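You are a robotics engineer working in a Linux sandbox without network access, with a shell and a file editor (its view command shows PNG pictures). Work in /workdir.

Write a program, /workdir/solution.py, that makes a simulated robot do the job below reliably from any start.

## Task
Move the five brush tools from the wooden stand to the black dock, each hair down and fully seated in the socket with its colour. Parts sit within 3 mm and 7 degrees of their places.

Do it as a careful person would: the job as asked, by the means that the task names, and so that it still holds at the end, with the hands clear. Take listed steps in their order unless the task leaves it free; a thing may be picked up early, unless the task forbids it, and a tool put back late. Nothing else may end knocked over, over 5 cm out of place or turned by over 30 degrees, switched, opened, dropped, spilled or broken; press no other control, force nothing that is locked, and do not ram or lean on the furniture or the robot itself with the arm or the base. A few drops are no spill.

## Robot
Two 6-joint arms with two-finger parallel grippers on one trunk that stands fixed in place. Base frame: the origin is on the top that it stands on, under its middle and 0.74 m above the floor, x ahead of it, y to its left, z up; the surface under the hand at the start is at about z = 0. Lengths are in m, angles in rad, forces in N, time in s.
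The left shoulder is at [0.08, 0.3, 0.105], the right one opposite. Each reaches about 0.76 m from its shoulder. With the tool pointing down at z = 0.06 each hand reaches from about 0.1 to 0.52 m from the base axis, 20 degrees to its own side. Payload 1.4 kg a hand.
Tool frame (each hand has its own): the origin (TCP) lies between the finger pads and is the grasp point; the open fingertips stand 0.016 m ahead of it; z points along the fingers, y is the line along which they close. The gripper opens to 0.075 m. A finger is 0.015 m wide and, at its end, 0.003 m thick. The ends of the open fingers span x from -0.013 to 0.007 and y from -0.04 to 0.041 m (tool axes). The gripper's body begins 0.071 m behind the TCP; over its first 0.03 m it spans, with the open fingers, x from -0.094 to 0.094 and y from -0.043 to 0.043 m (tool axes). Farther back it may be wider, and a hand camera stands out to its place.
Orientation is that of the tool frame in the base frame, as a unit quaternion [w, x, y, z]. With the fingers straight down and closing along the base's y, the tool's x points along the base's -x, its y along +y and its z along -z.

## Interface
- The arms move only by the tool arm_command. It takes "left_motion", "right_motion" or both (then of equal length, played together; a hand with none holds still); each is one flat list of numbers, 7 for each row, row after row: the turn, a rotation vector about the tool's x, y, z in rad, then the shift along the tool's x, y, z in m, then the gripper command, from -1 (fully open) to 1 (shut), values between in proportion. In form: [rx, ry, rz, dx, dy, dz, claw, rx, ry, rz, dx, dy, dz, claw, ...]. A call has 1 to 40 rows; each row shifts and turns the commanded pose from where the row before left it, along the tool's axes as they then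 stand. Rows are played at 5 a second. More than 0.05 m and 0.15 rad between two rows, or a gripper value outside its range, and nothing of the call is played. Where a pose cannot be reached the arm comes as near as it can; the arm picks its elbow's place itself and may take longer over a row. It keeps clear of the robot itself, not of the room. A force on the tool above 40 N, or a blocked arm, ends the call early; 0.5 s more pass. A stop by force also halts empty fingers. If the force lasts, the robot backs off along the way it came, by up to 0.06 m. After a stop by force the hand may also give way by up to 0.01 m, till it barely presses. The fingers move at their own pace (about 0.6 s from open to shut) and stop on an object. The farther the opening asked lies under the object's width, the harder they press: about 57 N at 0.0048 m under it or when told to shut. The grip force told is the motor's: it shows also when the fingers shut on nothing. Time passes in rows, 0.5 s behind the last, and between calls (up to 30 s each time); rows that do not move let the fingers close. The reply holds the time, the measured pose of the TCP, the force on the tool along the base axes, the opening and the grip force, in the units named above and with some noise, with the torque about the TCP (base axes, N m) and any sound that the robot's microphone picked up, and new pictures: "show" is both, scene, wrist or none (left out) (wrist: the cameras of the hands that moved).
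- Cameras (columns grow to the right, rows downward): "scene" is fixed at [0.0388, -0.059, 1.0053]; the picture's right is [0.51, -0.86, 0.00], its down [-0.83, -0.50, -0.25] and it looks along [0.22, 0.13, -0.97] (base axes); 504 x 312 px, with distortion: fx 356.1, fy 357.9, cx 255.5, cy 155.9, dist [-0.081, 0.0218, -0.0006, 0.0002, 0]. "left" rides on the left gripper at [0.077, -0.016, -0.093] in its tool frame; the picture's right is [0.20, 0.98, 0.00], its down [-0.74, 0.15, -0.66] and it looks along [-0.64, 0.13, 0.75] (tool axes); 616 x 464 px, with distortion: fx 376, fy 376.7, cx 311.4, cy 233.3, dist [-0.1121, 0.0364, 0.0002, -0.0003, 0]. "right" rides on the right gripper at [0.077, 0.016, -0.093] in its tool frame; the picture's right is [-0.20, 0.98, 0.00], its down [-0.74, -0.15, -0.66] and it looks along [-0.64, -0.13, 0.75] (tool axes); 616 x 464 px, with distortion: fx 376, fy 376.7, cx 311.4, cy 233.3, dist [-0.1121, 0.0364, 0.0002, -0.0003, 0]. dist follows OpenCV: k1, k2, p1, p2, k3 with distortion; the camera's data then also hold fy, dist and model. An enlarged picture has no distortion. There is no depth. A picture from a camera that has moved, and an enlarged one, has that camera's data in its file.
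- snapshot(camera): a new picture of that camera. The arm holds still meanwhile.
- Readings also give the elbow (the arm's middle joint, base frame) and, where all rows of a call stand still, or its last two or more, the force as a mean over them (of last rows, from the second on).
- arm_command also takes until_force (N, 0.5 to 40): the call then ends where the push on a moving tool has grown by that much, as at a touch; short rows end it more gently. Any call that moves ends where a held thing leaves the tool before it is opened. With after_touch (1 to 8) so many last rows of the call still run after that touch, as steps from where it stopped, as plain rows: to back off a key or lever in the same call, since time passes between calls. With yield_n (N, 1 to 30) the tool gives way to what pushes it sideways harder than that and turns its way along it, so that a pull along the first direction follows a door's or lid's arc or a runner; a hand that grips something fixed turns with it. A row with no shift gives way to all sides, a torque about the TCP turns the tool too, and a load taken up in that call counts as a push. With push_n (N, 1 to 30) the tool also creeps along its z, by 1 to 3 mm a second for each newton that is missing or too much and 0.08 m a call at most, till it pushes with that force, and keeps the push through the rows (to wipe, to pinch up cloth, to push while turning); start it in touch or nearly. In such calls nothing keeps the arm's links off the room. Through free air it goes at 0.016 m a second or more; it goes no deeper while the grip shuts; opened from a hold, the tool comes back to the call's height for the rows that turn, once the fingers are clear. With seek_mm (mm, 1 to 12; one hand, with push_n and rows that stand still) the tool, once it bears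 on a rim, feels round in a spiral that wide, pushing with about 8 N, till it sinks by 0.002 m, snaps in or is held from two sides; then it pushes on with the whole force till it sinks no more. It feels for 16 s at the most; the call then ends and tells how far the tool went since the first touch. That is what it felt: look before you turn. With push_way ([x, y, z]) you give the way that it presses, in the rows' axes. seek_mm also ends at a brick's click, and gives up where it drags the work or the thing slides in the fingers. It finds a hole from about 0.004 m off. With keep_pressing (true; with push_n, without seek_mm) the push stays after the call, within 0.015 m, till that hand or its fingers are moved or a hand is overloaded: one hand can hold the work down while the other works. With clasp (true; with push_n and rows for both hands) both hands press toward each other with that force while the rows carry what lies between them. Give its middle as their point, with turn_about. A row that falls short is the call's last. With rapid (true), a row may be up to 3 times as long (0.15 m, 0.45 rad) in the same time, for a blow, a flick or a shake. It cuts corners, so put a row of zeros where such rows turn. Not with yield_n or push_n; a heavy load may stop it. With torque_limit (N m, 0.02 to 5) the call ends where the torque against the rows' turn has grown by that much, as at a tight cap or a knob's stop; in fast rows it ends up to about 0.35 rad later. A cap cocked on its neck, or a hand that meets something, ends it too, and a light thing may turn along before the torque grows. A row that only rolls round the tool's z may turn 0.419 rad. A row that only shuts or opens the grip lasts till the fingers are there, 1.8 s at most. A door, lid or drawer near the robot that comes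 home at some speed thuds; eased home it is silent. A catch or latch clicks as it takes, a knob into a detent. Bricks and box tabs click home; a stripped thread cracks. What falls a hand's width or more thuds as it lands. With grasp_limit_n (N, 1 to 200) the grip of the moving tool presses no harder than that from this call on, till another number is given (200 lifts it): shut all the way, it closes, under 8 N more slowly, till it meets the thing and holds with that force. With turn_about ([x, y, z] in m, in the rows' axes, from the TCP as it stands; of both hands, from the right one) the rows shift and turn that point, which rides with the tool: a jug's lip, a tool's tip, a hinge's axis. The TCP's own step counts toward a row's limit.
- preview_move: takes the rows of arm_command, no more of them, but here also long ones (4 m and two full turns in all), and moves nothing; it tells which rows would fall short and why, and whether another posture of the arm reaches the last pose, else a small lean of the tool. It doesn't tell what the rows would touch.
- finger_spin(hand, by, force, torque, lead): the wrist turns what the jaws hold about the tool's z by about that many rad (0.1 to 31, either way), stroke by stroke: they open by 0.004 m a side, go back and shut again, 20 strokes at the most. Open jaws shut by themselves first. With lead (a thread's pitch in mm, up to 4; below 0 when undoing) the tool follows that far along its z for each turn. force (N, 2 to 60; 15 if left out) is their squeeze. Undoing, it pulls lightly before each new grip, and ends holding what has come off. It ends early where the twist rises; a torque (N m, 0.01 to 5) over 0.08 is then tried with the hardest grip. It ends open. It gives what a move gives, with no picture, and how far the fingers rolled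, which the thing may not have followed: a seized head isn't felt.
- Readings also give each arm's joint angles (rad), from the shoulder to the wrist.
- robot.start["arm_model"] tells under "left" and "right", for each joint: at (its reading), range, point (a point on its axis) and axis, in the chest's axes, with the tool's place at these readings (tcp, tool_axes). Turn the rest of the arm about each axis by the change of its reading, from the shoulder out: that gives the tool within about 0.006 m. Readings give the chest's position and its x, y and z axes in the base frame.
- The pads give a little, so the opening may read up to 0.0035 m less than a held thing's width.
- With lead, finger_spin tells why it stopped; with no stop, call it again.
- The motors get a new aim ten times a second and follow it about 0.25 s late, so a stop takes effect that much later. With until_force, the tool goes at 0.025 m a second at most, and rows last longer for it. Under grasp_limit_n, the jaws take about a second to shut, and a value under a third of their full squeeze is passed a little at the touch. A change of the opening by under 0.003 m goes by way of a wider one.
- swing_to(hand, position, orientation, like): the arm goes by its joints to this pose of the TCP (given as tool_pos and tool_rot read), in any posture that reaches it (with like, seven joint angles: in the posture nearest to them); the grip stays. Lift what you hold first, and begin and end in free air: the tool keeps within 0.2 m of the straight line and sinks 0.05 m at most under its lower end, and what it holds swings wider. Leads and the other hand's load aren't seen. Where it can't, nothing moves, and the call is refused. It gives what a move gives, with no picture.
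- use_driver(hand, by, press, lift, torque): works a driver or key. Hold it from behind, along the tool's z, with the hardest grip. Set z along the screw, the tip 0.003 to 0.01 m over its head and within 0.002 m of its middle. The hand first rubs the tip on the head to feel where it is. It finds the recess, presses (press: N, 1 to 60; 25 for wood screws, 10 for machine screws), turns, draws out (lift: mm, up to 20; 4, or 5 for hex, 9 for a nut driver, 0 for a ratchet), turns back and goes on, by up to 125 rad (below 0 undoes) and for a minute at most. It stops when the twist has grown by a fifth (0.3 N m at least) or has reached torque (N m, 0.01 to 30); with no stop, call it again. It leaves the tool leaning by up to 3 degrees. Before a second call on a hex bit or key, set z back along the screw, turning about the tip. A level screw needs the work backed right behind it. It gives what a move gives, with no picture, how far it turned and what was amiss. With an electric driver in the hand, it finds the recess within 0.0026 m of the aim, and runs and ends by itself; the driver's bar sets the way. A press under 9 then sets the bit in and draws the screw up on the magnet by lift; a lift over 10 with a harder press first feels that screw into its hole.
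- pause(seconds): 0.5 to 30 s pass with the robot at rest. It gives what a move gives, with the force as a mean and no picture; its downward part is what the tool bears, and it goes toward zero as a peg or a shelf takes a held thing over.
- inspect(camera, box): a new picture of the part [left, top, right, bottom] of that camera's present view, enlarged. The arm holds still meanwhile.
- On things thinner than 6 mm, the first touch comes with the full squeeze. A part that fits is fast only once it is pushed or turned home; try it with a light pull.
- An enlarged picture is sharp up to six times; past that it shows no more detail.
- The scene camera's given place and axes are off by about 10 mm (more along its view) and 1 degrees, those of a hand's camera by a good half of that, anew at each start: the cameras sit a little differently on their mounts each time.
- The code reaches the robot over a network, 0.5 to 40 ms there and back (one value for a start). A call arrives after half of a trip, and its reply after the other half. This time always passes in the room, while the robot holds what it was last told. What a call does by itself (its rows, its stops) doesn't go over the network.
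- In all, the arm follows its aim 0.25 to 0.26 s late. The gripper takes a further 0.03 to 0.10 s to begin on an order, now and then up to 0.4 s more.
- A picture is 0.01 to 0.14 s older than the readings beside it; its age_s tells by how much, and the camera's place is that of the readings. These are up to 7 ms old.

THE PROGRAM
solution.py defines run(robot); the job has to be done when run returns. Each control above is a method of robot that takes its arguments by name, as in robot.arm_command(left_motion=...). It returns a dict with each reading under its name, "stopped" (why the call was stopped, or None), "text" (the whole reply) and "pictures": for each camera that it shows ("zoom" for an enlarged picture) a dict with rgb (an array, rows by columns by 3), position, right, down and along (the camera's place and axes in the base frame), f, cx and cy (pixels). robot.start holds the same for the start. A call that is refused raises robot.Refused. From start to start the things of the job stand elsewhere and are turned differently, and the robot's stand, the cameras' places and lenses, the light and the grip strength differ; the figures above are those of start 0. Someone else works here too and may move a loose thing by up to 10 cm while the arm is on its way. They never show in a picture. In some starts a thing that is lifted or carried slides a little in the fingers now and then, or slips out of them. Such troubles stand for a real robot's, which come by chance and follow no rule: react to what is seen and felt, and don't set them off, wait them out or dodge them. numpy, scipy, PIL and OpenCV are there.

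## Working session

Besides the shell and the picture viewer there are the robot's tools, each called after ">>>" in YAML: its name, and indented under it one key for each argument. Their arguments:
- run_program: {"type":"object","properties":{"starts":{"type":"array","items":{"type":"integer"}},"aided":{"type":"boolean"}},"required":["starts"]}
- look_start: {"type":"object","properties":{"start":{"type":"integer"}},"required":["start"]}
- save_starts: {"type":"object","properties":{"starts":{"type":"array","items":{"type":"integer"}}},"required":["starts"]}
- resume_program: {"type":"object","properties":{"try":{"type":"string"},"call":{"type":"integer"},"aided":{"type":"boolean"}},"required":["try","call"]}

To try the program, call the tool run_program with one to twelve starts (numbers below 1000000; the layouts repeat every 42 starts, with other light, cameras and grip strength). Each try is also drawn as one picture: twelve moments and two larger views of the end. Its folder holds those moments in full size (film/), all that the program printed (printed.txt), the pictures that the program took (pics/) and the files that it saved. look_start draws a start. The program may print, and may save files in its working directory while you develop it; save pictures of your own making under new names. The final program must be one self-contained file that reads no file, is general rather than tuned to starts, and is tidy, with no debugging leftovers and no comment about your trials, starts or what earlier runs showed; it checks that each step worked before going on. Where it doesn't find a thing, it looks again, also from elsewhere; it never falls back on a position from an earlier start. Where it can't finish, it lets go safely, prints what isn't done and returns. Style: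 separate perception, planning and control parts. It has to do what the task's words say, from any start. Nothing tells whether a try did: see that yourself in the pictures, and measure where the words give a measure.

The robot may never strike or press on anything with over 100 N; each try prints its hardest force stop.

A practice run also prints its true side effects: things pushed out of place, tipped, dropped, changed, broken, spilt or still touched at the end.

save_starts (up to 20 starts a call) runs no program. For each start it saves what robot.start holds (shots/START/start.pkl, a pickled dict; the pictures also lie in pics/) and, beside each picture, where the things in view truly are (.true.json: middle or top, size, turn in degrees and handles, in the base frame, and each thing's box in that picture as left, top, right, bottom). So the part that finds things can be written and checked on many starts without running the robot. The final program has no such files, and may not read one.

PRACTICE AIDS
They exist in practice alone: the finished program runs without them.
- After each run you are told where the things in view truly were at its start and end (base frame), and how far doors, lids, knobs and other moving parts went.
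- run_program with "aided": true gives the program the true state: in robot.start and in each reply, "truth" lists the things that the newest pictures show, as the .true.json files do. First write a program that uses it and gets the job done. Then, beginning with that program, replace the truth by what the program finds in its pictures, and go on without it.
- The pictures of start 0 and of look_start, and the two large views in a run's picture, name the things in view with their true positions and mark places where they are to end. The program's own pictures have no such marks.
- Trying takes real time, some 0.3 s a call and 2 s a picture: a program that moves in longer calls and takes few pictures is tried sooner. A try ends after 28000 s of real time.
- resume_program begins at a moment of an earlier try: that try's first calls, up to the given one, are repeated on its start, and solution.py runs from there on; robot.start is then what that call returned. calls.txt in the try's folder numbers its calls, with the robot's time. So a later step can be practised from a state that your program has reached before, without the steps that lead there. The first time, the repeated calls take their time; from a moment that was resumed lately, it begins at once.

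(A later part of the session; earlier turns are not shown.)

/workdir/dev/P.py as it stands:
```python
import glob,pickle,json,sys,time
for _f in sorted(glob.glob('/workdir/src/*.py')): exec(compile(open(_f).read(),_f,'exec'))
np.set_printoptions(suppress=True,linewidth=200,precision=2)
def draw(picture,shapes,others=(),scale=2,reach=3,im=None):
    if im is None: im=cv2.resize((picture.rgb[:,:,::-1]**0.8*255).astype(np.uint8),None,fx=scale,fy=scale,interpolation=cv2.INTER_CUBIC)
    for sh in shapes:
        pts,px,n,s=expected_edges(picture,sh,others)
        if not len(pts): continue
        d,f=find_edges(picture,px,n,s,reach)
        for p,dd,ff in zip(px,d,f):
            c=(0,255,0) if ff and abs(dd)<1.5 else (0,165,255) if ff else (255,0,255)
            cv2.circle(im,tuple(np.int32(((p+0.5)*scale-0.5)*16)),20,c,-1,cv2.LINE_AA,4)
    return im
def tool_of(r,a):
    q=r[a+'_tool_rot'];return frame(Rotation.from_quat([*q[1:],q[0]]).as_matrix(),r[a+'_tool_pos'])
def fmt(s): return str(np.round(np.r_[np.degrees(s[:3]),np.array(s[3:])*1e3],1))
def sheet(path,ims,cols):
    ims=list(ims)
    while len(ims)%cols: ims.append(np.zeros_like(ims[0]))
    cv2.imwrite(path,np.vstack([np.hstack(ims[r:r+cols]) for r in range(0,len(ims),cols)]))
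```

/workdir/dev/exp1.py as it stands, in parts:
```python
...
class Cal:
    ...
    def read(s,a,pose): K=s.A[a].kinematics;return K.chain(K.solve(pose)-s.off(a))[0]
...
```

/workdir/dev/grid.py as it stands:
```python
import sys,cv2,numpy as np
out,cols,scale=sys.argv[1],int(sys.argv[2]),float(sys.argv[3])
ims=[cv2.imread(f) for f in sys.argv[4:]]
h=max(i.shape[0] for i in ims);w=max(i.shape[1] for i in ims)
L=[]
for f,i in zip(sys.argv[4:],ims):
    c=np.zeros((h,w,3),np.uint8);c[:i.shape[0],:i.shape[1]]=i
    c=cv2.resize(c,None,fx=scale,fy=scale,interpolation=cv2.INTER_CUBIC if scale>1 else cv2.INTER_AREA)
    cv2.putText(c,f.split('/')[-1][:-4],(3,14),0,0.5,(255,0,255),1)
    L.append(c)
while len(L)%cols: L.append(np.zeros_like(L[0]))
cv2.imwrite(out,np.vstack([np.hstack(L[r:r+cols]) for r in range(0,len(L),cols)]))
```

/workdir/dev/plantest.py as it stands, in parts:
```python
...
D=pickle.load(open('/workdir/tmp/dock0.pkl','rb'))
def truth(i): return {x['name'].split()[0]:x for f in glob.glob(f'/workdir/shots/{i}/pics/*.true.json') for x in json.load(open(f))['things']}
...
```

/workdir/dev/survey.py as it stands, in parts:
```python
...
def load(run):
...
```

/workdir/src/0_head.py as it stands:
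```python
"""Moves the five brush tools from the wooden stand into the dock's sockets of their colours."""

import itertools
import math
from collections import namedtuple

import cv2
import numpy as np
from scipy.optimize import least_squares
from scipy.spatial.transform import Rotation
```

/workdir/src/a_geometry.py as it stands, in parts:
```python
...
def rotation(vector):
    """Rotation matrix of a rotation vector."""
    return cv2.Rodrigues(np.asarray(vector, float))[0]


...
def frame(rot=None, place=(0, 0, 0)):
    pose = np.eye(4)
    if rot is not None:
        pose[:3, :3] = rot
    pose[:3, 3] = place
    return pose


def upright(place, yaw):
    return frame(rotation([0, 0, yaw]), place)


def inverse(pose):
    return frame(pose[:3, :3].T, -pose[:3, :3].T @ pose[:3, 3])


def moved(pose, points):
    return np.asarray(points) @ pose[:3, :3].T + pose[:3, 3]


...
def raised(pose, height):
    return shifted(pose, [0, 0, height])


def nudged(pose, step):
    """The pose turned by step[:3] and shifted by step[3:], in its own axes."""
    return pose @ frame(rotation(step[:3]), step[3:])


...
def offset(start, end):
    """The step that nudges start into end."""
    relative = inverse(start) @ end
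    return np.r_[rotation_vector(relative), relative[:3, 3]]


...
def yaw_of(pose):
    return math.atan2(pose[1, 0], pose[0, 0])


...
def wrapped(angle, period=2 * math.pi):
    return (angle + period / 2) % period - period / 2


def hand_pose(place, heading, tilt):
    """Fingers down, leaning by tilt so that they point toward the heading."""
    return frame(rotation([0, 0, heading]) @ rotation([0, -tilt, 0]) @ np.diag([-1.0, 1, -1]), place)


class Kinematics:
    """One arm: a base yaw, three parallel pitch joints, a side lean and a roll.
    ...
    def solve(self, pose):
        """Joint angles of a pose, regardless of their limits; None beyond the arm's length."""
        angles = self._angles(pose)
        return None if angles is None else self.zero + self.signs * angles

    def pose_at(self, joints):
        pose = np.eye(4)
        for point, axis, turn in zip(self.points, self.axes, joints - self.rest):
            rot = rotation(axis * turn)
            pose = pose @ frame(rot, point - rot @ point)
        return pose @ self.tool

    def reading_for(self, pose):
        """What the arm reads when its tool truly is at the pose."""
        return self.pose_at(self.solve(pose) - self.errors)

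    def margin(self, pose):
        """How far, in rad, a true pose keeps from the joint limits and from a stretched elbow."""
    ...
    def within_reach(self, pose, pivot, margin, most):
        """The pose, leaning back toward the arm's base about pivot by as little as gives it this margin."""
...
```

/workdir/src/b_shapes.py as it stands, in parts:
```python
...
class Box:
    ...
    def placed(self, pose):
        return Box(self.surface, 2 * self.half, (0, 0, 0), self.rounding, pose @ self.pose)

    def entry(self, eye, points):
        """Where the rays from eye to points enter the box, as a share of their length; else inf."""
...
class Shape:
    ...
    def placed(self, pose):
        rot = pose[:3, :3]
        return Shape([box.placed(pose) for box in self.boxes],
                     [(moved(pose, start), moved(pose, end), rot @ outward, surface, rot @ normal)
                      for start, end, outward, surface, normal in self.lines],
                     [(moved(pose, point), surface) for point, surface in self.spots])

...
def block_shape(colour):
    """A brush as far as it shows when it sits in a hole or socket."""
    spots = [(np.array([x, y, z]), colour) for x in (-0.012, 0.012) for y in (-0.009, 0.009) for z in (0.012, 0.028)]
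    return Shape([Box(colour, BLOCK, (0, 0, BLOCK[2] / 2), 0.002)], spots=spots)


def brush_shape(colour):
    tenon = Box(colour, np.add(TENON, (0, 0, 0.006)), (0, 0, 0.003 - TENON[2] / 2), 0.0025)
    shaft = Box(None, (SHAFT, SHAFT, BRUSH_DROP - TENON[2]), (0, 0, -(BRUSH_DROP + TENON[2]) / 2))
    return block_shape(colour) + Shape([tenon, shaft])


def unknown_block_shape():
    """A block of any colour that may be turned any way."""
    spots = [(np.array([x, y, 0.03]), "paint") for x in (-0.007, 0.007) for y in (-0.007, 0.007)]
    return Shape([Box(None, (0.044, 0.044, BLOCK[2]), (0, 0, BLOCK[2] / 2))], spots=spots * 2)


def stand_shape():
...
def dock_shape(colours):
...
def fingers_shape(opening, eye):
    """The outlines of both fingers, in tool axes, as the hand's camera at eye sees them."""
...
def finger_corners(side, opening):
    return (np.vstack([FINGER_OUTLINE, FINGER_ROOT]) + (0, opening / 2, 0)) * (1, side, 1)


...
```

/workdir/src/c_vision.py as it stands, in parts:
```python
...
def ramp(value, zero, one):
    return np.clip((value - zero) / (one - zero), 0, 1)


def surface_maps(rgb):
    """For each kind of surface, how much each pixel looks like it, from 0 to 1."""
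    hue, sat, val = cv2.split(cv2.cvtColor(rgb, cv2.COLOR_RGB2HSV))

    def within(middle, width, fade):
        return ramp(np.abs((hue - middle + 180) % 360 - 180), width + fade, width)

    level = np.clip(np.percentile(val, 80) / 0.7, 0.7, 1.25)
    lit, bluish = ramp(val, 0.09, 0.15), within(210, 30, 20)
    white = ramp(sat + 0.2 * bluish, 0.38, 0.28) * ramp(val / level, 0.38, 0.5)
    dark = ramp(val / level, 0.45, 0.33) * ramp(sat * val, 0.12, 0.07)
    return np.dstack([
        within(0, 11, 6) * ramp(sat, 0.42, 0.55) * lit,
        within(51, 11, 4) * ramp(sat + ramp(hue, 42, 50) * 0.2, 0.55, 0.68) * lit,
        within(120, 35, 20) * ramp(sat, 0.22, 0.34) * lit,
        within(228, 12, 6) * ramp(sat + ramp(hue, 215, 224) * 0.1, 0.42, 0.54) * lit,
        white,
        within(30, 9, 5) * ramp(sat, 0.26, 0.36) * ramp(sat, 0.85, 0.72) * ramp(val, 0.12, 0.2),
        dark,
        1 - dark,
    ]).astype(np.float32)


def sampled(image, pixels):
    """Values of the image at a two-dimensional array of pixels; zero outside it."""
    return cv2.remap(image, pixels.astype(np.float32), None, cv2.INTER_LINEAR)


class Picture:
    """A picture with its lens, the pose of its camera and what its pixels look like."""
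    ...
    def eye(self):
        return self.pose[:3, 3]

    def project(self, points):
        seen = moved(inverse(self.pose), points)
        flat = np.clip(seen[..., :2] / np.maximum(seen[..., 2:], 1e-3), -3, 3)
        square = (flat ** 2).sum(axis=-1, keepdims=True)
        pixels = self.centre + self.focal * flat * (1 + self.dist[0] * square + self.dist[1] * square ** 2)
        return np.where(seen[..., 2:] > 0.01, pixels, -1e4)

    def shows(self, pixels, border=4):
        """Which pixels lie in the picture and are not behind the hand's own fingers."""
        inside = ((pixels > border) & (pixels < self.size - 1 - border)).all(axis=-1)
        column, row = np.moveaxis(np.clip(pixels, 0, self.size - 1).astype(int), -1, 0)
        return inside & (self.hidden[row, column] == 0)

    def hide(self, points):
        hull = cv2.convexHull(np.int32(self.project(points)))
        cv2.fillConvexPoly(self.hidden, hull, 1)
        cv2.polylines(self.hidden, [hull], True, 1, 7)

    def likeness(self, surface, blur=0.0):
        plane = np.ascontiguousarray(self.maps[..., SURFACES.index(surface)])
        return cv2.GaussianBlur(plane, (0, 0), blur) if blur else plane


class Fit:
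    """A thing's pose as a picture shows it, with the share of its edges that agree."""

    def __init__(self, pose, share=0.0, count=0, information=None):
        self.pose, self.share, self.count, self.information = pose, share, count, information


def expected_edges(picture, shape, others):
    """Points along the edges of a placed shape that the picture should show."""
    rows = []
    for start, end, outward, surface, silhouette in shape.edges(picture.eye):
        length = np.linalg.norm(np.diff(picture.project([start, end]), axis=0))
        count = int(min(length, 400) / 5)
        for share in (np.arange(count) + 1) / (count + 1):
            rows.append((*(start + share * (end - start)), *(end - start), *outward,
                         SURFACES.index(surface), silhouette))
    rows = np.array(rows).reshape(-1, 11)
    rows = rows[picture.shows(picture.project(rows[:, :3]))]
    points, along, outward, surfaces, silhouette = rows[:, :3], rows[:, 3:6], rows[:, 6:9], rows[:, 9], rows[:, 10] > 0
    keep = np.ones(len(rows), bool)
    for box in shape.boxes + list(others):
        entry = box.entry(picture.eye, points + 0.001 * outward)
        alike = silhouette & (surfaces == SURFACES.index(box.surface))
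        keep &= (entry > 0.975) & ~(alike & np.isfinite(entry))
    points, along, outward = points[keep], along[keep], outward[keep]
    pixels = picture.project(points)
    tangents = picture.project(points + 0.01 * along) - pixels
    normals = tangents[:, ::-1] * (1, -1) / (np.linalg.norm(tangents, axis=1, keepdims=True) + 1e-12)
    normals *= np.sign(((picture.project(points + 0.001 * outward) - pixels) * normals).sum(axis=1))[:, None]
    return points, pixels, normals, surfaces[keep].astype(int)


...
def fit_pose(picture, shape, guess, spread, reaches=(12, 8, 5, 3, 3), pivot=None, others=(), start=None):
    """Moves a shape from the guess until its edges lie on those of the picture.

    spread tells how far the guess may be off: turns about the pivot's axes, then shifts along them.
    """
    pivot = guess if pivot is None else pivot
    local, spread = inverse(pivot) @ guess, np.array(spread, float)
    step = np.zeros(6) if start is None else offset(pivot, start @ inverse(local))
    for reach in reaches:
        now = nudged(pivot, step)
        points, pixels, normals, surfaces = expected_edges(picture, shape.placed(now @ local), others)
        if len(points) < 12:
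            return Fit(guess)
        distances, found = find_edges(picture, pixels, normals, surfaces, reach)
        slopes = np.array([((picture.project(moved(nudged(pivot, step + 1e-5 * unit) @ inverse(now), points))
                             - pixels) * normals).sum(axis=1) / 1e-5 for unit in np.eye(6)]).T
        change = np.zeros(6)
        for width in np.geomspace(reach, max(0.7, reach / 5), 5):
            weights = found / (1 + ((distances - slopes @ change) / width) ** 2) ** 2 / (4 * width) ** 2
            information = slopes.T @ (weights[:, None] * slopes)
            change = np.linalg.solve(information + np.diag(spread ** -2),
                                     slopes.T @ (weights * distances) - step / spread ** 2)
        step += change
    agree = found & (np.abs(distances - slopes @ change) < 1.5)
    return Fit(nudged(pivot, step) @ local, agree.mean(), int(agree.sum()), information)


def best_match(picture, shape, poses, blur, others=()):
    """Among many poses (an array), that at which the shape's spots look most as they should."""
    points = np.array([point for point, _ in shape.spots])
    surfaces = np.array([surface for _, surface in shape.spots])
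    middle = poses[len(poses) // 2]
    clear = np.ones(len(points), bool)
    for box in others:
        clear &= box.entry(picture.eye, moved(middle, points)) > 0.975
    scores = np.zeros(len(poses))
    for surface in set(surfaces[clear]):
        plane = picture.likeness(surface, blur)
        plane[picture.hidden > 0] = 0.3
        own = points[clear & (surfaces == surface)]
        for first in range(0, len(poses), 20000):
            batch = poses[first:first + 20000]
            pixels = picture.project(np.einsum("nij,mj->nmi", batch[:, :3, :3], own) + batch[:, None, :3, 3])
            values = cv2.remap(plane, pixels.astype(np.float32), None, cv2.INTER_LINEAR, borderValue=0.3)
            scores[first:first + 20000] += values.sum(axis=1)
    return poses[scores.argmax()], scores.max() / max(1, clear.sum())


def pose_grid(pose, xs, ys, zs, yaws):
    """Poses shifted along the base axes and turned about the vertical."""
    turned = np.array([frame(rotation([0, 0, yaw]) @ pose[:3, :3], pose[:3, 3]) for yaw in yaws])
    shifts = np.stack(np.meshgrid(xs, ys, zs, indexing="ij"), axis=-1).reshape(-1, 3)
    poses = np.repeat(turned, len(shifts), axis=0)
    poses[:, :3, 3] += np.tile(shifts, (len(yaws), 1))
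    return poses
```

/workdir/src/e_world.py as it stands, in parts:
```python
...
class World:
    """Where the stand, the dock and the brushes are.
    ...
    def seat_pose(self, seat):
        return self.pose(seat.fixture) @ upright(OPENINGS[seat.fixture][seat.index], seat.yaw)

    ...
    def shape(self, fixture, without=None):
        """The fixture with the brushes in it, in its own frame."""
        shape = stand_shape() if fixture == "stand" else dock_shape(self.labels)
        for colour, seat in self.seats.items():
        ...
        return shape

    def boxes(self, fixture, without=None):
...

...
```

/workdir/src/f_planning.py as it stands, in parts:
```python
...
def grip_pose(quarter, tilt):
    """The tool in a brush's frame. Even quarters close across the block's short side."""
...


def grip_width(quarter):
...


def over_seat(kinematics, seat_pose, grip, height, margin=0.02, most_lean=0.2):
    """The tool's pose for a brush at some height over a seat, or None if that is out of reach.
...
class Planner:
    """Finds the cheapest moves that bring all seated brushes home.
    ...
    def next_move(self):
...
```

```bash
cd /workdir; python3 - <<'E'
s=open('src/c_vision.py').read()
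a=s.index("    return np.dstack([\n");b=s.index("def sampled(")
s=s[:a]+'''    wood = within(30, 9, 5) * ramp(sat, 0.26, 0.36) * ramp(sat, 0.85, 0.72) * ramp(val, 0.12, 0.2)
    vivid = [within(0, 11, 6) * ramp(sat, 0.42, 0.55) * lit,
             within(51, 11, 4) * ramp(sat + ramp(hue, 42, 50) * 0.2, 0.55, 0.68) * lit,
             within(120, 35, 20) * ramp(sat, 0.22, 0.34) * lit,
             within(228, 12, 6) * ramp(sat + ramp(hue, 215, 224) * 0.1, 0.42, 0.54) * lit]
    paint = np.max([*vivid, 0.5 * white], axis=0)
    return dict(zip(SURFACES, np.float32([*vivid, white, paint, wood, 1 - wood, dark, 1 - dark])))


'''+s[b:]
s=s.replace('''        plane = np.ascontiguousarray(self.maps[..., SURFACES.index(surface)])
        return cv2.GaussianBlur(plane, (0, 0), blur) if blur else plane
''','''        return cv2.GaussianBlur(self.maps[surface], (0, 0), blur) if blur else self.maps[surface]

    def likeness_at(self, surface, points, others=()):
        """How much those of the points that are in view look like the surface."""
        pixels = self.project(points)
        clear = self.shows(pixels)
        for box in others:
            clear &= box.entry(self.eye, points) > 0.975
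        return sampled(self.maps[surface], pixels[None, clear]).mean() if clear.any() else 0.0
''')
a=s.index("class Fit:");b=s.index("def expected_edges")
s=s[:a]+'''# A thing's pose as a picture shows it, with the share and the number of its edge points that agree.
Fit = namedtuple("Fit", "pose share count")


'''+s[b:]
s=s.replace("return Fit(guess)","return Fit(guess, 0.0, 0)").replace("int(agree.sum()), information)","int(agree.sum()))")
s=s.replace("alike = silhouette & (surfaces == SURFACES.index(box.surface))","alike = silhouette & (surfaces == SURFACES.index(box.surface) if box.surface else False)")
s=s.replace('''        plane = picture.likeness(surface, blur)
        plane[picture.hidden > 0] = 0.3
''','''        plane = np.where(picture.hidden, np.float32(0.3), picture.likeness(surface, blur))
''')
s+='''

def search_table(picture, shape, yaws, step=0.003):
    """The upright pose at the fixtures' height, anywhere before the robot, that the picture shows best."""
    border = round(0.17 / step)
    xs, ys = np.arange(-0.05, 0.67, step), np.arange(-0.62, 0.62, step)
    planes = {}
    for point, surface in shape.spots:
        if (surface, point[2]) not in planes:
            places = np.stack(np.meshgrid(xs, ys, TOP + point[2], indexing="ij"), axis=-1)[:, :, 0]
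            planes[surface, point[2]] = sampled(picture.likeness(surface), picture.project(places))
    best = (0.0, np.eye(4))
    for yaw in yaws:
        found, rot = {}, rotation([0, 0, yaw])
        for point, surface in shape.spots:
            row, column = border + np.rint(rot @ point / step)[:2].astype(int)
            found.setdefault(surface, []).append(
                planes[surface, point[2]][row:row + len(xs) - 2 * border, column:column + len(ys) - 2 * border])
        scores = np.prod([sum(values) / len(values) for values in found.values()], axis=0)
        row, column = np.unravel_index(scores.argmax(), scores.shape)
        if scores.max() > best[0]:
            best = scores.max(), upright((xs[border + row], ys[border + column], TOP), yaw)
    return best
'''
open('src/c_vision.py','w').write(s)
E
cat > dev/coarse1.py <<'E'
from plantest import *
for i in range(50):
    st=pickle.load(open(f'/workdir/shots/{i}/start.pkl','rb'));p=Picture(st['pictures']['scene']);d=truth(i);t0=time.time()
    sh=stand_shape()
    for h in OPENINGS['stand']: sh+=unknown_block_shape().placed(frame(None,h))
    a,A=search_table(p,sh,np.radians(np.arange(0,360,4)));b,B=search_table(p,dock_shape(['paint']*5),np.radians(np.arange(-180,0,2)))
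    t=d['drying'];e=np.r_[(A[:2,3]-t['centre'][:2])*1e3,np.degrees(wrapped(yaw_of(A)-np.radians(t['yaw'])))];f=np.r_[(B[:2,3]-D[i][1:3])*1e3,np.degrees(yaw_of(B))+90]
    print(i,'%.2f'%a,np.round(e),'%.2f'%b,np.round(f),'BAD' if np.abs(np.r_[e,f]).max()>36 else '')
print(time.time()-t0)
E
cd dev; python3 coarse1.py | paste - - 
```

```text
0 0.63 [-24.  27.   1.] 0.90 [0. 1. 0.] 	1 0.60 [-17.  19.  -0.] 0.88 [-3.  1.  0.] 
2 0.78 [ -3. -10.  -2.] 0.90 [ 0. -2.  0.] 	3 0.74 [-29.   1.   1.] 0.88 [-3. -2.  0.] 
4 0.60 [-36. -18.  -1.] 0.86 [-3. -2.  2.] 	5 0.73 [-10. -15.  -1.] 0.74 [-3. -2.  0.] 
6 0.71 [ 8. -6.  1.] 0.89 [-3. -2. -2.] 	7 0.79 [-3. 22.  0.] 0.83 [ 0. -2.  0.] 
8 0.71 [-2. -1. -1.] 0.90 [0. 1. 2.] 	9 0.63 [-6. -5. -2.] 0.83 [-3.  1.  2.] 
10 0.58 [ -5. -25.   1.] 0.74 [ 0. -2.  2.] 	11 0.56 [-14.   8.   4.] 0.88 [ 3. -2.  0.] 
12 0.46 [ -6. -27.   5.] 0.89 [ 0.  1. -2.] 	13 0.74 [ 1. 19.  0.] 0.79 [0. 1. 0.] 
14 0.55 [-28.  -2.  -4.] 0.90 [ 0. -2.  0.] 	15 0.76 [17. -6. -2.] 0.90 [ 0. -2.  0.] 
16 0.70 [-4.  6.  1.] 0.90 [ 0. -2.  0.] 	17 0.65 [ 7.  4. -1.] 0.89 [ 0. -2.  0.] 
18 0.69 [  4. -19.   0.] 0.42 [-3.  1.  0.] 	19 0.68 [3. 9. 3.] 0.80 [ 0. -2.  2.] 
20 0.52 [  3. -11.   4.] 0.29 [138. 295.  88.] BAD	21 0.48 [ -6. -19.  -1.] 0.90 [ 0. -2.  0.] 
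22 0.72 [17.  0.  1.] 0.82 [-3.  1.  0.] 	23 0.75 [ 2. -4.  0.] 0.41 [-3. -2.  2.] 
24 0.74 [-12. -18.  -1.] 0.84 [ 0. -2.  0.] 	25 0.40 [-2. 12.  0.] 0.84 [0. 1. 2.] 
26 0.47 [14. -8. -3.] 0.89 [-3.  1.  0.] 	27 0.54 [-25. -28.   1.] 0.81 [ 0. -2.  0.] 
28 0.48 [ 9. 23.  1.] 0.89 [-3.  1.  2.] 	29 0.76 [20.  9. -2.] 0.90 [-3. -2.  0.] 
30 0.52 [ 9. 26.  2.] 0.38 [0. 4. 0.] 	31 0.61 [-23.   4.   0.] 0.88 [ 0. -2. -2.] 
32 0.37 [  7. -17. -17.] 0.71 [0. 4. 2.] 	33 0.31 [-23. -33. 177.] 0.78 [-3.  1.  2.] BAD
34 0.62 [ 4.  1. -2.] 0.48 [ 0. -5.  2.] 	35 0.66 [  3. -17.  -1.] 0.79 [0. 1. 2.] 
36 0.67 [-11.  19.   2.] 0.56 [ 0. -2.  0.] 	37 0.65 [5. 1. 2.] 0.90 [0. 1. 0.] 
38 0.30 [25. 10.  5.] 0.33 [-3.  7.  0.] 	39 0.73 [12.  4.  2.] 0.84 [ 0. -2. -2.] 
40 0.36 [-11.  47.  -3.] 0.46 [-3.  1.  2.] BAD	41 0.66 [ 2.  3. -0.] 0.87 [-3.  1.  0.] 
42 0.67 [-6. -9.  1.] 0.90 [-3.  1.  2.] 	43 0.66 [-11. -14.  -0.] 0.58 [3. 1. 2.] 
44 0.72 [15.  2. -2.] 0.90 [-3.  1.  0.] 	45 0.63 [ 4. -5.  1.] 0.90 [ 0. -2.  0.] 
46 0.64 [ 3.  3. -1.] 0.90 [-3.  1.  0.] 	47 0.65 [ 8. 12. -1.] 0.70 [ 3. -2.  0.] 
48 0.61 [ 2. 12.  1.] 0.89 [-3.  1.  0.] 	49 0.70 [ 3. 22.  0.] 0.75 [ 0. -2.  0.] 
0.22928762435913086	
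```

```bash
cd /workdir; cat > src/d_finding.py <<'E'
# ---------------------------------------------------------------- perception: finding things

def locate_mount(data, mount, opening):
    """Where a hand's camera really sits on its gripper, told by the fingers in its picture."""
    picture = Picture(data, mount)
    fingers = fingers_shape(opening, picture.eye)
    across, along = np.arange(-0.012, 0.0121, 0.0015), np.arange(-0.024, 0.0241, 0.003)
    poses = mount @ pose_grid(np.eye(4), across, across, along, [0]) @ inverse(mount)
    start, _ = best_match(picture, fingers, poses, 2.0)
    fit = fit_pose(picture, fingers, np.eye(4), [0.005] * 3 + [0.005, 0.005, 0.009], (8, 5, 3, 3), mount, start=start)
    return fit._replace(pose=inverse(fit.pose) @ mount)


def hand_picture(data, tool, mount, opening):
    picture = Picture(data, tool @ mount)
    for side in (-1, 1):
        picture.hide(moved(tool, finger_corners(side, opening)))
    return picture


def is_sure(fit, share=0.5):
    return fit.share >= share and fit.count >= 20


def locate_fixture(picture, shape, guess, others, span=0.0, turn=0.0):
    """The stand or the dock in a hand's picture, searched for within span and turn of the guess."""
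    start = None
    for share in (1.0, 0.25) if span else ():
        shifts = np.linspace(-1, 1, 19) * span * share
        poses = pose_grid(guess if start is None else start, shifts, shifts, np.linspace(-0.02, 0.02, 5) * share,
                          np.linspace(-1, 1, 9) * turn * share)
        start, _ = best_match(picture, shape, poses, 1.5 + 50 * span * share, others)
    if start is not None:
        guess = start
    return fit_pose(picture, shape, guess, [0.05] * 3 + [0.012] * 3, (14, 10, 7, 5, 3, 3), others=others)


def locate_block(picture, colour, guess, others, spread=(0.005, 0.005, 0.15, 0.001, 0.001, 0.0005)):
    """A brush that sits in a hole or socket."""
    return fit_pose(picture, block_shape(colour), guess, spread, (9, 6, 4, 3), others=others)


def locate_held(picture, colour, tool, guess):
    """A brush between the pads, which let it slide and turn only in their own plane."""
    shape, spread = brush_shape(colour), [0.015, 0.08, 0.015, 0.005, 0.001, 0.005]
    fit = fit_pose(picture, shape, guess, spread, (12, 8, 5, 3, 3), tool)
    if fit.share < 0.65:
        for turn, along, down in itertools.product((-0.25, 0, 0.25), (-0.007, 0, 0.007), (-0.007, 0, 0.007)):
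            start = nudged(tool, [0, turn, 0, along, 0, down]) @ inverse(tool) @ guess
            other = fit_pose(picture, shape, start, spread, (16, 10, 6, 3, 3), tool)
            if other.count > 1.15 * fit.count:
                fit = other
    return fit


def read_labels(picture, dock):
    """The colours of the dock's sockets in their order, or None if they cannot be told."""
    spots = np.array([(x, y, 0) for x in (-0.012, 0, 0.012) for y in (-0.0215, 0.0215)])
    scores = np.array([[picture.likeness_at(colour, moved(dock, socket + spots)) for colour in COLOURS]
                       for socket in OPENINGS["dock"]])
    rows, columns = linear_sum_assignment(-scores)
    return [COLOURS[column] for column in columns] if np.sort(scores[rows, columns])[1] > 0.4 else None


def read_blocks(picture, name, pose, colours, others=()):
    """Which of these brushes sit in the fixture's openings: for each colour its index and its fit."""
    places = [pose @ frame(place=opening) for opening in OPENINGS[name]]
    ring = np.array([(0.01 * math.cos(angle), 0.01 * math.sin(angle), BLOCK[2]) for angle in np.arange(8) * math.pi / 4])
    scores = np.array([[picture.likeness_at(colour, moved(place, ring)) for colour in colours] for place in places])
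    filled = [(index, colours[column]) for index, column in zip(*linear_sum_assignment(-scores))
              if scores[index, column] > 0.3]
    found = {}
    for index, colour in filled:
        around = [unknown_block_shape().boxes[0].placed(places[other]) for other, _ in filled if other != index]
        yaws = np.radians(np.arange(0, 180, 20)) if name == "stand" else [0.0]
        fit = max((locate_block(picture, colour, places[index] @ upright((0, 0, 0), yaw), around + list(others))
                   for yaw in yaws), key=lambda fit: fit.share)
        if fit.share > 0.45 and fit.count >= 8:
            found[colour] = index, fit
    return found
E
sed -i 's/from scipy.optimize import least_squares/from scipy.optimize import linear_sum_assignment/' src/0_head.py
sed -i 's/^import glob,pickle,json,sys,time/import glob,pickle,json,sys,time\nfrom scipy.optimize import least_squares/' dev/P.py
cat > src/g_paths.py <<'E'
# ---------------------------------------------------------------- planning: ways through the air

CLEAR_HEIGHT = TOP + KNOB_TOP + 0.022
FINGERTIPS = np.array([0, 0, 0.016])


def straight(start, end, step=0.02, turn=0.08):
    """Poses along the straight way from start to end, without start."""
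    distance, angle = gap(start, end)
    count = max(1, math.ceil(distance / step), math.ceil(angle / turn))
    change = offset(start, end)
    return [nudged(start, change * (index + 1) / count) for index in range(count)]


def by_joints(kinematics, start, end):
    """Poses from start to end with all joints turning evenly, close enough together to be rows."""
    one, other = kinematics.solve(start), kinematics.solve(end)
    for count in itertools.count(1):
        poses = [start, *(kinematics.pose_at(one + (other - one) * index / count) for index in range(1, count)), end]
        if all(np.less(gap(*pair), (0.04, 0.13)).all() for pair in zip(poses, poses[1:])):
            return poses[1:]


def air_way(kinematics, start, end, tip):
    """Tool poses that take the tip (a point in tool axes) up, straight across above all things, and down."""
    ends = [moved(pose, tip) for pose in (start, end)]
    bearings = [rotation([0, 0, kinematics.bearing(point)]) for point in ends]
    first, last = (bearing.T @ pose[:3, :3] for bearing, pose in zip(bearings, (start, end)))
    joints = [kinematics.solve(pose) for pose in (start, end)]
    count = max(1, math.ceil(np.linalg.norm(ends[1] - ends[0]) / 0.036), math.ceil(gap(start, end)[1] / 0.12))
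    way = []
    for share in np.linspace(0, 1, count + 1):
        point = ends[0] + share * (ends[1] - ends[0])
        between = kinematics.pose_at(joints[0] + share * (joints[1] - joints[0]))
        rot = rotation([0, 0, kinematics.bearing(point) - kinematics.bearing(moved(between, tip))]) @ between[:3, :3]
        for _ in range(3):
            point[2] = max(point[2], CLEAR_HEIGHT)
            pose = kinematics.within_reach(frame(rot, point - rot @ tip), point, 0.03, 1.0)
            if pose is None:
                pose = between
                break
            sag = CLEAR_HEIGHT + 0.015 - moved(pose, LEFT_MOUNT[:3, 3] * (1, 0, 1))[2]
            if sag < 0.002:
                break
            point[2] += sag
        way.append(pose)
    return way + [end]


def park_poses(kinematics):
    """Poses beside the arm's own base, clear of the work and out of the scene camera's way."""
    side = np.sign(kinematics.base[1])
    for bearing in (0.75, 1.3, 0.2):
        place = kinematics.base + 0.19 * np.array([math.cos(bearing), side * math.sin(bearing), 0])
        yield hand_pose((place[0], place[1], 0.24), side * bearing, 0.45)


def viewpoints(kinematics, target):
    """Tool poses from which the hand's camera looks down on the target, the better ones first."""
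    radial = kinematics.bearing(target)
    for swing, height in ((0, 0.21), (0.45, 0.19), (-0.45, 0.19), (0, 0.25), (0.9, 0.2), (-0.9, 0.2)):
        for tilt in np.arange(0.2, 0.8, 0.05):
            heading = radial + swing
            pose = hand_pose((0, 0, height), heading, tilt)
            eye = moved(pose, LEFT_MOUNT[:3, 3] * (1, 0, 1))
            ahead = (eye[2] - TOP - BLOCK[2] / 2) * math.tan(tilt + 0.4)
            pose[:2, 3] = target[:2] - eye[:2] - ahead * np.array([math.cos(heading), math.sin(heading)])
            if kinematics.margin(pose) > 0.1:
                yield pose
                break
E
sed -i '/    bearings = \[rotation/d;/    first, last = (bearing.T/d' src/g_paths.py
cat > src/h_arm.py <<'E'
# ---------------------------------------------------------------- control: one arm

class Setback(Exception):
    """A step did not work out, so the world has to be looked at and planned for anew."""


class Arm:
    """Moves one arm. Its methods take and give true poses, as far as the cameras have told them."""

    def __init__(self, robot, side):
        self.robot, self.side, self.reply = robot, side, robot.start
        self.kinematics = Kinematics(robot.start["arm_model"][side], np.array(robot.start["chest position"]))
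        self.mount, self.mount_share = MOUNTS[side], 0.0
        self.command, self.claw = self.read_pose, -1.0
        self.correction = np.eye(4)
        self.colour = self.load = None
        self.parked = False

    def reading(self, name):
        return self.reply[f"{self.side}_{name}"]

    @property
    def read_pose(self):
        w, x, y, z = self.reading("tool_rot")
        return frame(Rotation.from_quat([x, y, z, w]).as_matrix(), self.reading("tool_pos"))

    @property
    def joints(self):
        return self.kinematics.solve(self.read_pose)

    @property
    def pose(self):
        return self.correction @ self.kinematics.pose_at(self.joints + self.kinematics.errors)

    @property
    def opening(self):
        return self.reading("opening")

    def aim(self, pose):
        """The command that brings the tool to a true pose."""
        pose = None if pose is None else inverse(self.correction) @ pose
        if pose is None or self.kinematics.margin(pose) < -0.01:
            raise Setback("a pose is out of reach")
        return self.kinematics.reading_for(pose)

    def play(self, commands, **options):
        """Plays the commands as rows. Returns why the arm stopped early, or None."""
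        self.parked = False
        for first in range(0, len(commands), 40):
            rows = []
            for command in commands[first:first + 40]:
                rows += [*map(float, offset(self.command, command)), self.claw]
                self.command = command
            self.reply = self.robot.arm_command(**{f"{self.side}_motion": rows}, **options)
            if self.reply["stopped"]:
                self.command = self.read_pose
                return self.reply["stopped"]
        return None

    def follow(self, poses, **options):
        commands = [self.command]
        for pose in poses:
            commands += by_joints(self.kinematics, commands[-1], self.aim(pose))
        return self.play(commands[1:], **options)

    def move_to(self, pose, step=0.02, **options):
        return self.follow(straight(self.pose, pose, step), **options)

    def travel(self, pose):
        """Goes to the pose over the tops of all things."""
        tip = FINGERTIPS if self.load is None else moved(self.load, (0, 0, -BRUSH_DROP))
        start, self.correction = self.pose, np.eye(4)
        self.aim(pose)
        stopped = self.follow(air_way(self.kinematics, start, pose, tip))
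        if stopped:
            raise Setback(stopped)

    def settle(self, pose, point=(0, 0, 0), tolerance=0.0007):
        """Works off what friction leaves between the tool and the pose, judged at a point in tool axes."""
        for _ in range(5):
            miss = (moved(self.pose, point) - moved(pose, point)) * (1, 1, 0.5)
            if np.linalg.norm(miss) < tolerance and gap(self.pose, pose)[1] < 0.015:
                return
            command = nudged(self.command, 0.7 * offset(self.read_pose, self.aim(pose)))
            if self.play(straight(self.command, command)):
                return

    def set_opening(self, opening):
        self.claw = float(np.clip(1 - 2 * opening / FULL_OPENING, -1, 1))

    def work_fingers(self, opening):
        self.set_opening(opening)
        self.play([self.command] * 3)

    def picture(self):
        data = self.robot.snapshot(camera=self.side)["pictures"][self.side]
        if self.load is None and self.mount_share < 0.85:
            fit = locate_mount(data, MOUNTS[self.side], self.opening)
            if fit.share > self.mount_share:
                self.mount, self.mount_share = fit.pose, fit.share
        return hand_picture(data, self.pose, self.mount, self.opening)
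E
cat > src/i_job.py <<'E'
# ---------------------------------------------------------------- control: the job

MOST_STEPS = 40
TOUCH = 15.0


class Job:
    def __init__(self, robot):
        self.robot = robot
        self.arms = {side: Arm(robot, side) for side in MOUNTS}
        self.world = World({side: arm.kinematics for side, arm in self.arms.items()})
        self.barred = []
        self.unsure = ["dock", "stand"]

    # ------------------------------------------------------------ looking

    def park(self, arm, choice=0):
        arm.travel(list(park_poses(arm.kinematics))[choice])
        arm.parked = choice == 0

    def take(self, side):
        """The arm of that side, with the other one out of its way."""
        for arm in self.arms.values():
            if arm.side != side and not arm.parked:
                self.park(arm)
        return self.arms[side]

    def take_in(self, arm, picture, fixture, fit):
        """Updates the world and the arm's pose by a sighting, and moves the picture's camera to match."""
        tool = self.world.take_in(arm.side, arm.joints, fixture, inverse(arm.pose) @ fit.pose)
        arm.correction = tool @ inverse(arm.pose) @ arm.correction
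        picture.pose = tool @ arm.mount

    def sight(self, arm, fixture):
        """Looks at a fixture whose place is about known, and at the brush in the hand."""
        picture = arm.picture()
        others = self.world.boxes("dock" if fixture == "stand" else "stand")
        if arm.load is not None:
            fit = locate_held(picture, arm.colour, arm.pose, arm.pose @ arm.load)
            if is_sure(fit, 0.4):
                arm.load = inverse(arm.pose) @ fit.pose
            others += brush_shape(arm.colour).placed(arm.pose @ arm.load).boxes
        shape, guess = self.world.shape(fixture), self.world.pose(fixture)
        fit = locate_fixture(picture, shape, guess, others)
        if not is_sure(fit, 0.65):
            fit = max(fit, locate_fixture(picture, shape, guess, others, 0.03, 0.1), key=lambda fit: fit.share)
        if not is_sure(fit):
            self.unsure.append(fixture)
            raise Setback(f"the {fixture} is not where it was")
        self.take_in(arm, picture, fixture, fit)
        return picture

    def search_scene(self, fixture):
        picture = Picture(self.robot.snapshot(camera="scene")["pictures"]["scene"])
        if fixture == "dock":
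            return search_table(picture, dock_shape(self.world.labels), np.radians(np.arange(-180, 0, 2)))
        shape = stand_shape()
        for opening in OPENINGS["stand"] if not self.world.seats else ():
            shape += unknown_block_shape().placed(frame(place=opening))
        return search_table(picture, shape, np.radians(np.arange(0, 360, 4)))

    def survey(self, fixture):
        """Finds a fixture and the brushes in it: roughly by the scene camera, exactly by a hand's."""
        for choice in range(3):
            for arm in self.arms.values():
                if choice or not arm.parked:
                    self.park(arm, choice)
            _, guess = self.search_scene(fixture)
            arm = self.take("left" if guess[1, 3] > 0 else "right")
            for pose in itertools.islice(viewpoints(arm.kinematics, guess[:3, 3]), 3):
                arm.travel(pose)
                if self.read_fixture(arm, fixture, guess):
                    return
        raise Setback(f"the {fixture} is not to be found")

    def read_fixture(self, arm, fixture, guess):
        picture, world = arm.picture(), self.world
        if fixture == "dock":
            fit = locate_fixture(picture, world.shape("dock"), guess, [], 0.05, 0.1)
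            labels = read_labels(picture, fit.pose)
            if labels is None or not is_sure(fit):
                return False
            world.labels = labels
        else:
            wanted = [colour for colour in COLOURS if colour not in world.seats or world.seats[colour].fixture == "stand"]
            fit = locate_fixture(picture, stand_shape(), guess, world.boxes("dock"), 0.05, 0.2)
            pose, blocks = max(((pose, read_blocks(picture, "stand", pose, wanted))
                                for pose in (fit.pose, fit.pose @ upright((0, 0, 0), math.pi))),
                               key=lambda option: len(option[1]))
            if not is_sure(fit) or len(blocks) < len(wanted):
                return False
            for colour, (index, block) in blocks.items():
                world.seats[colour] = Seat("stand", index, yaw_of(inverse(pose) @ block.pose))
            fit = locate_fixture(picture, world.shape("stand"), pose, world.boxes("dock"))
        world.put(fixture, fit.pose)
        self.take_in(arm, picture, fixture, fit)
        return True

    # ------------------------------------------------------------ handling

    def pick(self, arm, move):
        world, grip, seat = self.world, grip_pose(move.quarter, move.tilt), move.source
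        arm.set_opening(grip_width(move.quarter) + 2 * GRIP_ROOM)
        arm.travel(over_seat(arm.kinematics, world.seat_pose(seat), grip, 0.06))
        for height in (0.028, 0.0, 0.0):
            picture = self.sight(arm, seat.fixture)
            block = locate_block(picture, move.colour, world.seat_pose(seat), world.boxes(seat.fixture, move.colour))
            if not is_sure(block, 0.4):
                self.unsure.append(seat.fixture)
                raise Setback(f"the {move.colour} brush is not where it was")
            seat = world.seats[move.colour] = seat._replace(yaw=yaw_of(inverse(world.pose(seat.fixture)) @ block.pose))
            pose = over_seat(arm.kinematics, block.pose, grip, height, 0.0)
            if gap(arm.pose, pose)[0] > 0.004:
                arm.move_to(pose, until_force=TOUCH)
            arm.settle(pose, tolerance=0.001 + height / 20)
        arm.work_fingers(0)
        if abs(arm.opening - grip_width(move.quarter) + 0.001) > 0.003:
            raise Setback(f"the {move.colour} brush is not in the fingers")
        arm.colour, arm.load = move.colour, inverse(arm.pose) @ block.pose
        del world.seats[move.colour]
        self.lift(arm, block.pose, HOVER)

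    def over(self, arm, seat_pose, height):
        return over_seat(arm.kinematics, seat_pose, inverse(arm.load), height)

    def lift(self, arm, seat_pose, height):
        heights = [step for step in (0.004, 0.01, ENTRY, 0.03, 0.045, 0.06) if step < height] + [height]
        stopped = arm.follow([self.over(arm, seat_pose, step) for step in heights])
        if stopped:
            raise Setback(stopped)

    def place(self, arm, seat):
        world = self.world
        arm.travel(self.over(arm, world.seat_pose(seat), HOVER + 0.004))
        for _ in range(2):
            self.sight(arm, seat.fixture)
            tip = moved(arm.load, (0, 0, -BRUSH_DROP))
            pose = self.over(arm, world.seat_pose(seat), HOVER - 0.004)
            near = np.linalg.norm((moved(arm.pose, tip) - moved(pose, tip))[:2]) < 0.004
            arm.settle(pose, tip, 0.0015)
            if near:
                break
        stopped = arm.follow([self.over(arm, world.seat_pose(seat), height) for height in (0.06, 0.045, 0.03, ENTRY)],
                             until_force=TOUCH)
        if stopped:
            raise Setback(stopped)
        for attempt in range(4):
            self.sight(arm, seat.fixture)
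            pose = world.seat_pose(seat)
            arm.settle(self.over(arm, pose, ENTRY), moved(arm.load, (0, 0, -TENON[2])))
            arm.play(straight(arm.command, raised(arm.command, -ENTRY - 0.002), 0.004), until_force=TOUCH)
            if (arm.pose @ arm.load)[2, 3] - TOP < 0.002:
                break
            arm.move_to(self.over(arm, pose, ENTRY))
        else:
            raise Setback("the brush does not go in")
        colour, grip = arm.colour, inverse(arm.load)
        arm.play([arm.read_pose])
        arm.work_fingers(arm.opening + 2 * GRIP_ROOM)
        arm.colour = arm.load = None
        world.seats[colour] = seat
        arm.follow([over_seat(arm.kinematics, pose, grip, height, 0.0) for height in (0.015, 0.035)])
        picture = self.sight(arm, seat.fixture)
        block = locate_block(picture, colour, world.seat_pose(seat), world.boxes(seat.fixture, colour),
                             (0.05, 0.05, 0.05, 0.0007, 0.0007, 0.006))
        self.checked = offset(world.seat_pose(seat), block.pose)

    def work(self):
        for arm in self.arms.values():
            self.park(arm)
            arm.picture()
        for _ in range(MOST_STEPS):
            while self.unsure:
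                self.survey(self.unsure.pop(0))
            move = Planner(self.world, {side: arm.mount for side, arm in self.arms.items()}, self.barred).next_move()
            if move is None:
                break
            arm = self.take(move.side)
            try:
                self.pick(arm, move)
            except Setback as setback:
                print(setback)
                if arm.load is not None:
                    raise
                continue
            self.place(arm, move.target)
        self.take(None or "left")
        self.park(self.arms["left"])


def run(robot):
    Job(robot).work()
E
sed -i 's/^        self.take(None or "left")/        self.take("left")/' src/i_job.py
cat > dev/dbg.py <<'E'
"""Dev wrapper: runs src with logging to dbg.txt, overlays and a record of all replies."""
import P,traceback,functools,os
from P import *
LOG=[];REC=[];CUR={'n':0,'t':0,'pic':None}
def log(*a): LOG.append('[%d %.0f] '%(CUR['n'],CUR['t'])+' '.join(map(str,a)))
class Proxy:
    def __init__(s,r): s.r=r;s.start=r.start;s.Refused=r.Refused;REC.append(('start',{},r.start))
    def __getattr__(s,n):
        def f(**k):
            rep=getattr(s.r,n)(**k);CUR['n']+=1;CUR['t']=rep.get('t',CUR['t']);REC.append((n,k,rep))
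            if rep.get('stopped'): log('STOPPED',rep['stopped'])
            snd=[l for l in rep.get('text','').split('\n') if 'sound' in l.lower() or 'hear' in l.lower()]
            if snd: log('SOUND',snd)
            return rep
        return f
def wrap(owner,name,after=None,before=None):
    if not hasattr(owner,name): return
    f=getattr(owner,name)
    def g(*a,**k):
        if before: before(*a,**k)
        try: r=f(*a,**k)
        except P.Setback as e:
            if not hasattr(e,'logged'): e.logged=1;log('SETBACK in',name,':',e)
            raise
        if after: after(r,*a,**k)
        return r
    setattr(owner,name,g)
def overlay(p,shape,others):
    if not SAVE: return
    p._im=draw(p,[shape],others,1.0,im=getattr(p,'_im',None));cv2.imwrite('o%03d.jpg'%CUR['n'],p._im)
SAVE=True
def a_fix(r,p,shape,guess,others,span=0,turn=0): log('  fixture %.2f %d'%(r.share,r.count),fmt(offset(guess,r.pose)),'span',span);overlay(p,shape.placed(r.pose),others)
def a_held(r,p,c,tool,guess): log('  held %.2f %d'%(r.share,r.count),fmt(offset(guess,r.pose)));overlay(p,brush_shape(c).placed(r.pose),[])
def a_block(r,p,c,guess,others,*a):
    if not CUR.get('quiet'): log('  block',c,'%.2f %d'%(r.share,r.count),fmt(offset(guess,r.pose)))
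def b_rb(*a): CUR['quiet']=1
def a_rb(r,*a): CUR['quiet']=0;log('  blocks',{c:(int(i),round(f.share,2),f.count) for c,(i,f) in r.items()})
def a_play(r,arm,cmds,**k): log('    play',arm.side[0],len(cmds),'z %.4f'%arm.pose[2,3],'lag',fmt(np.r_[offset(arm.command,arm.read_pose)[:3],arm.read_pose[:3,3]-arm.command[:3,3]]),arm.reading('wrist_force'),arm.opening,k or '')
def a_settle(r,arm,pose,point=(0,0,0),*a,**k): log('  settled',np.round((moved(arm.pose,point)-moved(pose,point))*1e3,1),'%.1f'%np.degrees(gap(arm.pose,pose)[1]))
wrap(P,'locate_fixture',a_fix);wrap(P,'locate_held',a_held);wrap(P,'locate_block',a_block);wrap(P,'read_blocks',a_rb,b_rb)
wrap(P,'locate_mount',lambda r,d,m,o:log('  mount %.2f'%r.share,fmt(offset(m,r.pose))))
wrap(P,'search_table',lambda r,*a:log('  scene %.2f'%r[0],np.round(r[1][:2,3],3).tolist(),'%.0f'%np.degrees(yaw_of(r[1]))))
wrap(P,'read_labels',lambda r,*a:log('  labels',r))
wrap(P.Planner,'next_move',lambda m,*a:log('MOVE',m and (m.colour,m.side,int(m.quarter),round(np.degrees(m.tilt)),m.source.fixture,int(m.source.index),m.target.fixture,int(m.target.index))))
wrap(P.Arm,'play',a_play);wrap(P.Arm,'settle',a_settle);wrap(P.Arm,'travel');wrap(P.Arm,'aim')
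for n in dir(P.Job):
    if n[0]!='_' and n not in('take','take_in','over') and callable(getattr(P.Job,n)): wrap(P.Job,n,before=functools.partial(lambda n,*a,**k:log(n.upper(),*[x for x in a if isinstance(x,(str,int))]),n))
def run(robot):
    t0=time.time()
    try: P.run(Proxy(robot))
    except BaseException: log(traceback.format_exc());print(traceback.format_exc()[-300:])
    finally:
        open('dbg.txt','w').write('\n'.join(LOG)+'\n')
        for n,k,r in REC:
            for p in r.get('pictures',{}).values(): p['rgb']=np.asarray(p['rgb'],np.uint8)
        pickle.dump(REC,open('rec.pkl','wb'));print('real %.0f s'%(time.time()-t0),'setbacks',sum('SETBACK' in l for l in LOG))
E
cat > solution.py <<'E'
import sys
sys.path.insert(0,'/workdir/dev')
from dbg import run
E
cp solution.py dev/solution_dev.py; cd dev && python3 -c "import dbg"; df -h /workdir | tail -1
```

```text
/dev/vda        252G  1.9G   80G   3% /
```

>>> run_program:
  starts: [14]
  aided: true

```text
start 14: the program ran to its end; ended at 62 s after 35 calls; force stops 0; side effects: none; picture: runs/010_start14/film.png
truly, at the start (base frame, m): yellow brush tool middle [0.363, 0.249, 0.071], turned -77.0 degrees; blue brush tool middle [0.261, 0.169, 0.071], turned -162.0 degrees; red brush tool middle [0.335, 0.18, 0.071], turned -32.0 degrees; white brush tool middle [0.289, 0.238, 0.071], turned -132.0 degrees; green brush tool middle [0.307, 0.11, 0.071], turned -52.0 degrees; drying stand middle [0.305, 0.192, 0.041], turned -112.0 degrees; leaflet middle [0.573, -0.062, 0.133], turned -80.0 degrees
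truly, at the end (base frame, m): yellow brush tool middle [0.363, 0.249, 0.071], turned -77.0 degrees; blue brush tool middle [0.261, 0.169, 0.071], turned -162.0 degrees; red brush tool middle [0.335, 0.18, 0.071], turned -32.0 degrees; white brush tool middle [0.289, 0.238, 0.071], turned -132.0 degrees; green brush tool middle [0.307, 0.11, 0.071], turned -52.0 degrees; drying stand middle [0.305, 0.192, 0.041], turned -112.0 degrees; leaflet middle [0.573, -0.062, 0.133], turned -80.0 degrees
self.survey(self.unsure.pop(0))
    ~~~~~~~~~~~^^^^^^^^^^^^^^^^^^^^
  File "/workdir/dev/dbg.py", line 21, in g
    try: r=f(*a,**k)
           ~^^^^^^^^
  File "/workdir/src/i_job.py", line 74, in survey
    raise Setback(f"the {fixture} is not to be found")
P.Setback: the stand is not to be found

real 87 s setbacks 1
```

```bash
cd /workdir/runs/010_start14; head -40 dbg.txt; ls *.jpg; python3 ../../dev/grid.py ../../tmp/g.png 2 1 $(ls o*.jpg | head -4)
```

```text
[0 0] WORK
[0 0] PARK
[1 3]     play l 12 z 0.2396 lag [-0.3 -0.  -0.5  0.2  0.9 -0.4] [-0.3, 0.7, -0.3] 0.0749 
[2 3]   mount 0.72 [ 0.  -0.  -0.1 -2.1 -2.1 -4.2]
[2 3] PARK
[3 6]     play r 12 z 0.2405 lag [ 0.  -0.   0.1  0.7 -1.1  0.5] [-0.3, -0.3, -0.5] 0.0749 
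[4 6]   mount 0.87 [ 0.  -0.  -0.  -1.  -2.6 -5.9]
[4 6] SURVEY dock
[4 6] SEARCH_SCENE dock
[5 6]   scene 0.90 [0.31, -0.179] -90
[6 10]     play r 13 z 0.2101 lag [-0.1  0.  -0.  -0.8 -0.2  0.1] [-1.4, -0.2, -0.4] 0.0749 
[6 10] READ_FIXTURE dock
[7 10]   fixture 0.89 452 [-1.6  0.6  0.8 10.1 12.7 -3.3] span 0.05
[7 10]   labels ['red', 'yellow', 'green', 'blue', 'white']
[7 10] SURVEY stand
[7 10] PARK 0
[8 13]     play r 13 z 0.2397 lag [ 0.   0.2 -0.1 -1.5 -0.2 -0.3] [0.2, -0.4, -1.3] 0.0749 
[8 13] SEARCH_SCENE stand
[9 13]   scene 0.54 [0.277, 0.19] -116
[10 17]     play l 13 z 0.2091 lag [ 0.3 -0.   0.1 -1.3  0.6 -0.9] [-0.7, 0.4, -0.3] 0.0749 
[10 17] READ_FIXTURE stand
[11 17]   mount 0.73 [ 0.  -0.  -0.1 -1.9 -3.1 -3.1]
[11 17]   fixture 0.64 124 [ -0.8  -0.1   5.2 -10.6  14.7 -11.1] span 0.05
[11 17]   blocks {'yellow': (0, np.float64(0.53), 16)}
[11 17]   blocks {}
[12 19]     play l 6 z 0.1901 lag [ 0.3 -0.1  0.3 -0.2  0.8  0.1] [-0.3, 0.0, 0.5] 0.0749 
[12 19] READ_FIXTURE stand
[13 19]   mount 0.73 [ 0.  -0.1 -0.1 -2.  -3.  -3.3]
[13 19]   fixture 0.61 132 [  0.8  -0.3   4.9 -13.2  12.2  -8.1] span 0.05
[13 19]   blocks {'yellow': (0, np.float64(0.5), 15)}
[13 19]   blocks {}
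[14 23]     play l 10 z 0.1895 lag [-0.2  0.  -0.   0.5  0.4 -0.5] [-1.0, -0.5, -0.8] 0.0749 
[14 23] READ_FIXTURE stand
[15 23]   mount 0.65 [ 0.  -0.  -0.1 -1.8 -3.3 -2.5]
[15 23]   fixture 0.08 18 [ 0.2  0.1 -8.7 -5.3 16.9 -4.2] span 0.05
[15 23]   blocks {}
[15 23]   blocks {}
[15 23] PARK 1
[16 30]     play l 29 z 0.2396 lag [-0.   0.2  0.3 -0.6  0.7 -0.4] [-0.5, 0.2, 0.8] 0.0749 
[16 30] PARK 1
o007.jpg
o011.jpg
o013.jpg
o015.jpg
o021.jpg
o023.jpg
o025.jpg
o031.jpg
o033.jpg
o035.jpg
```

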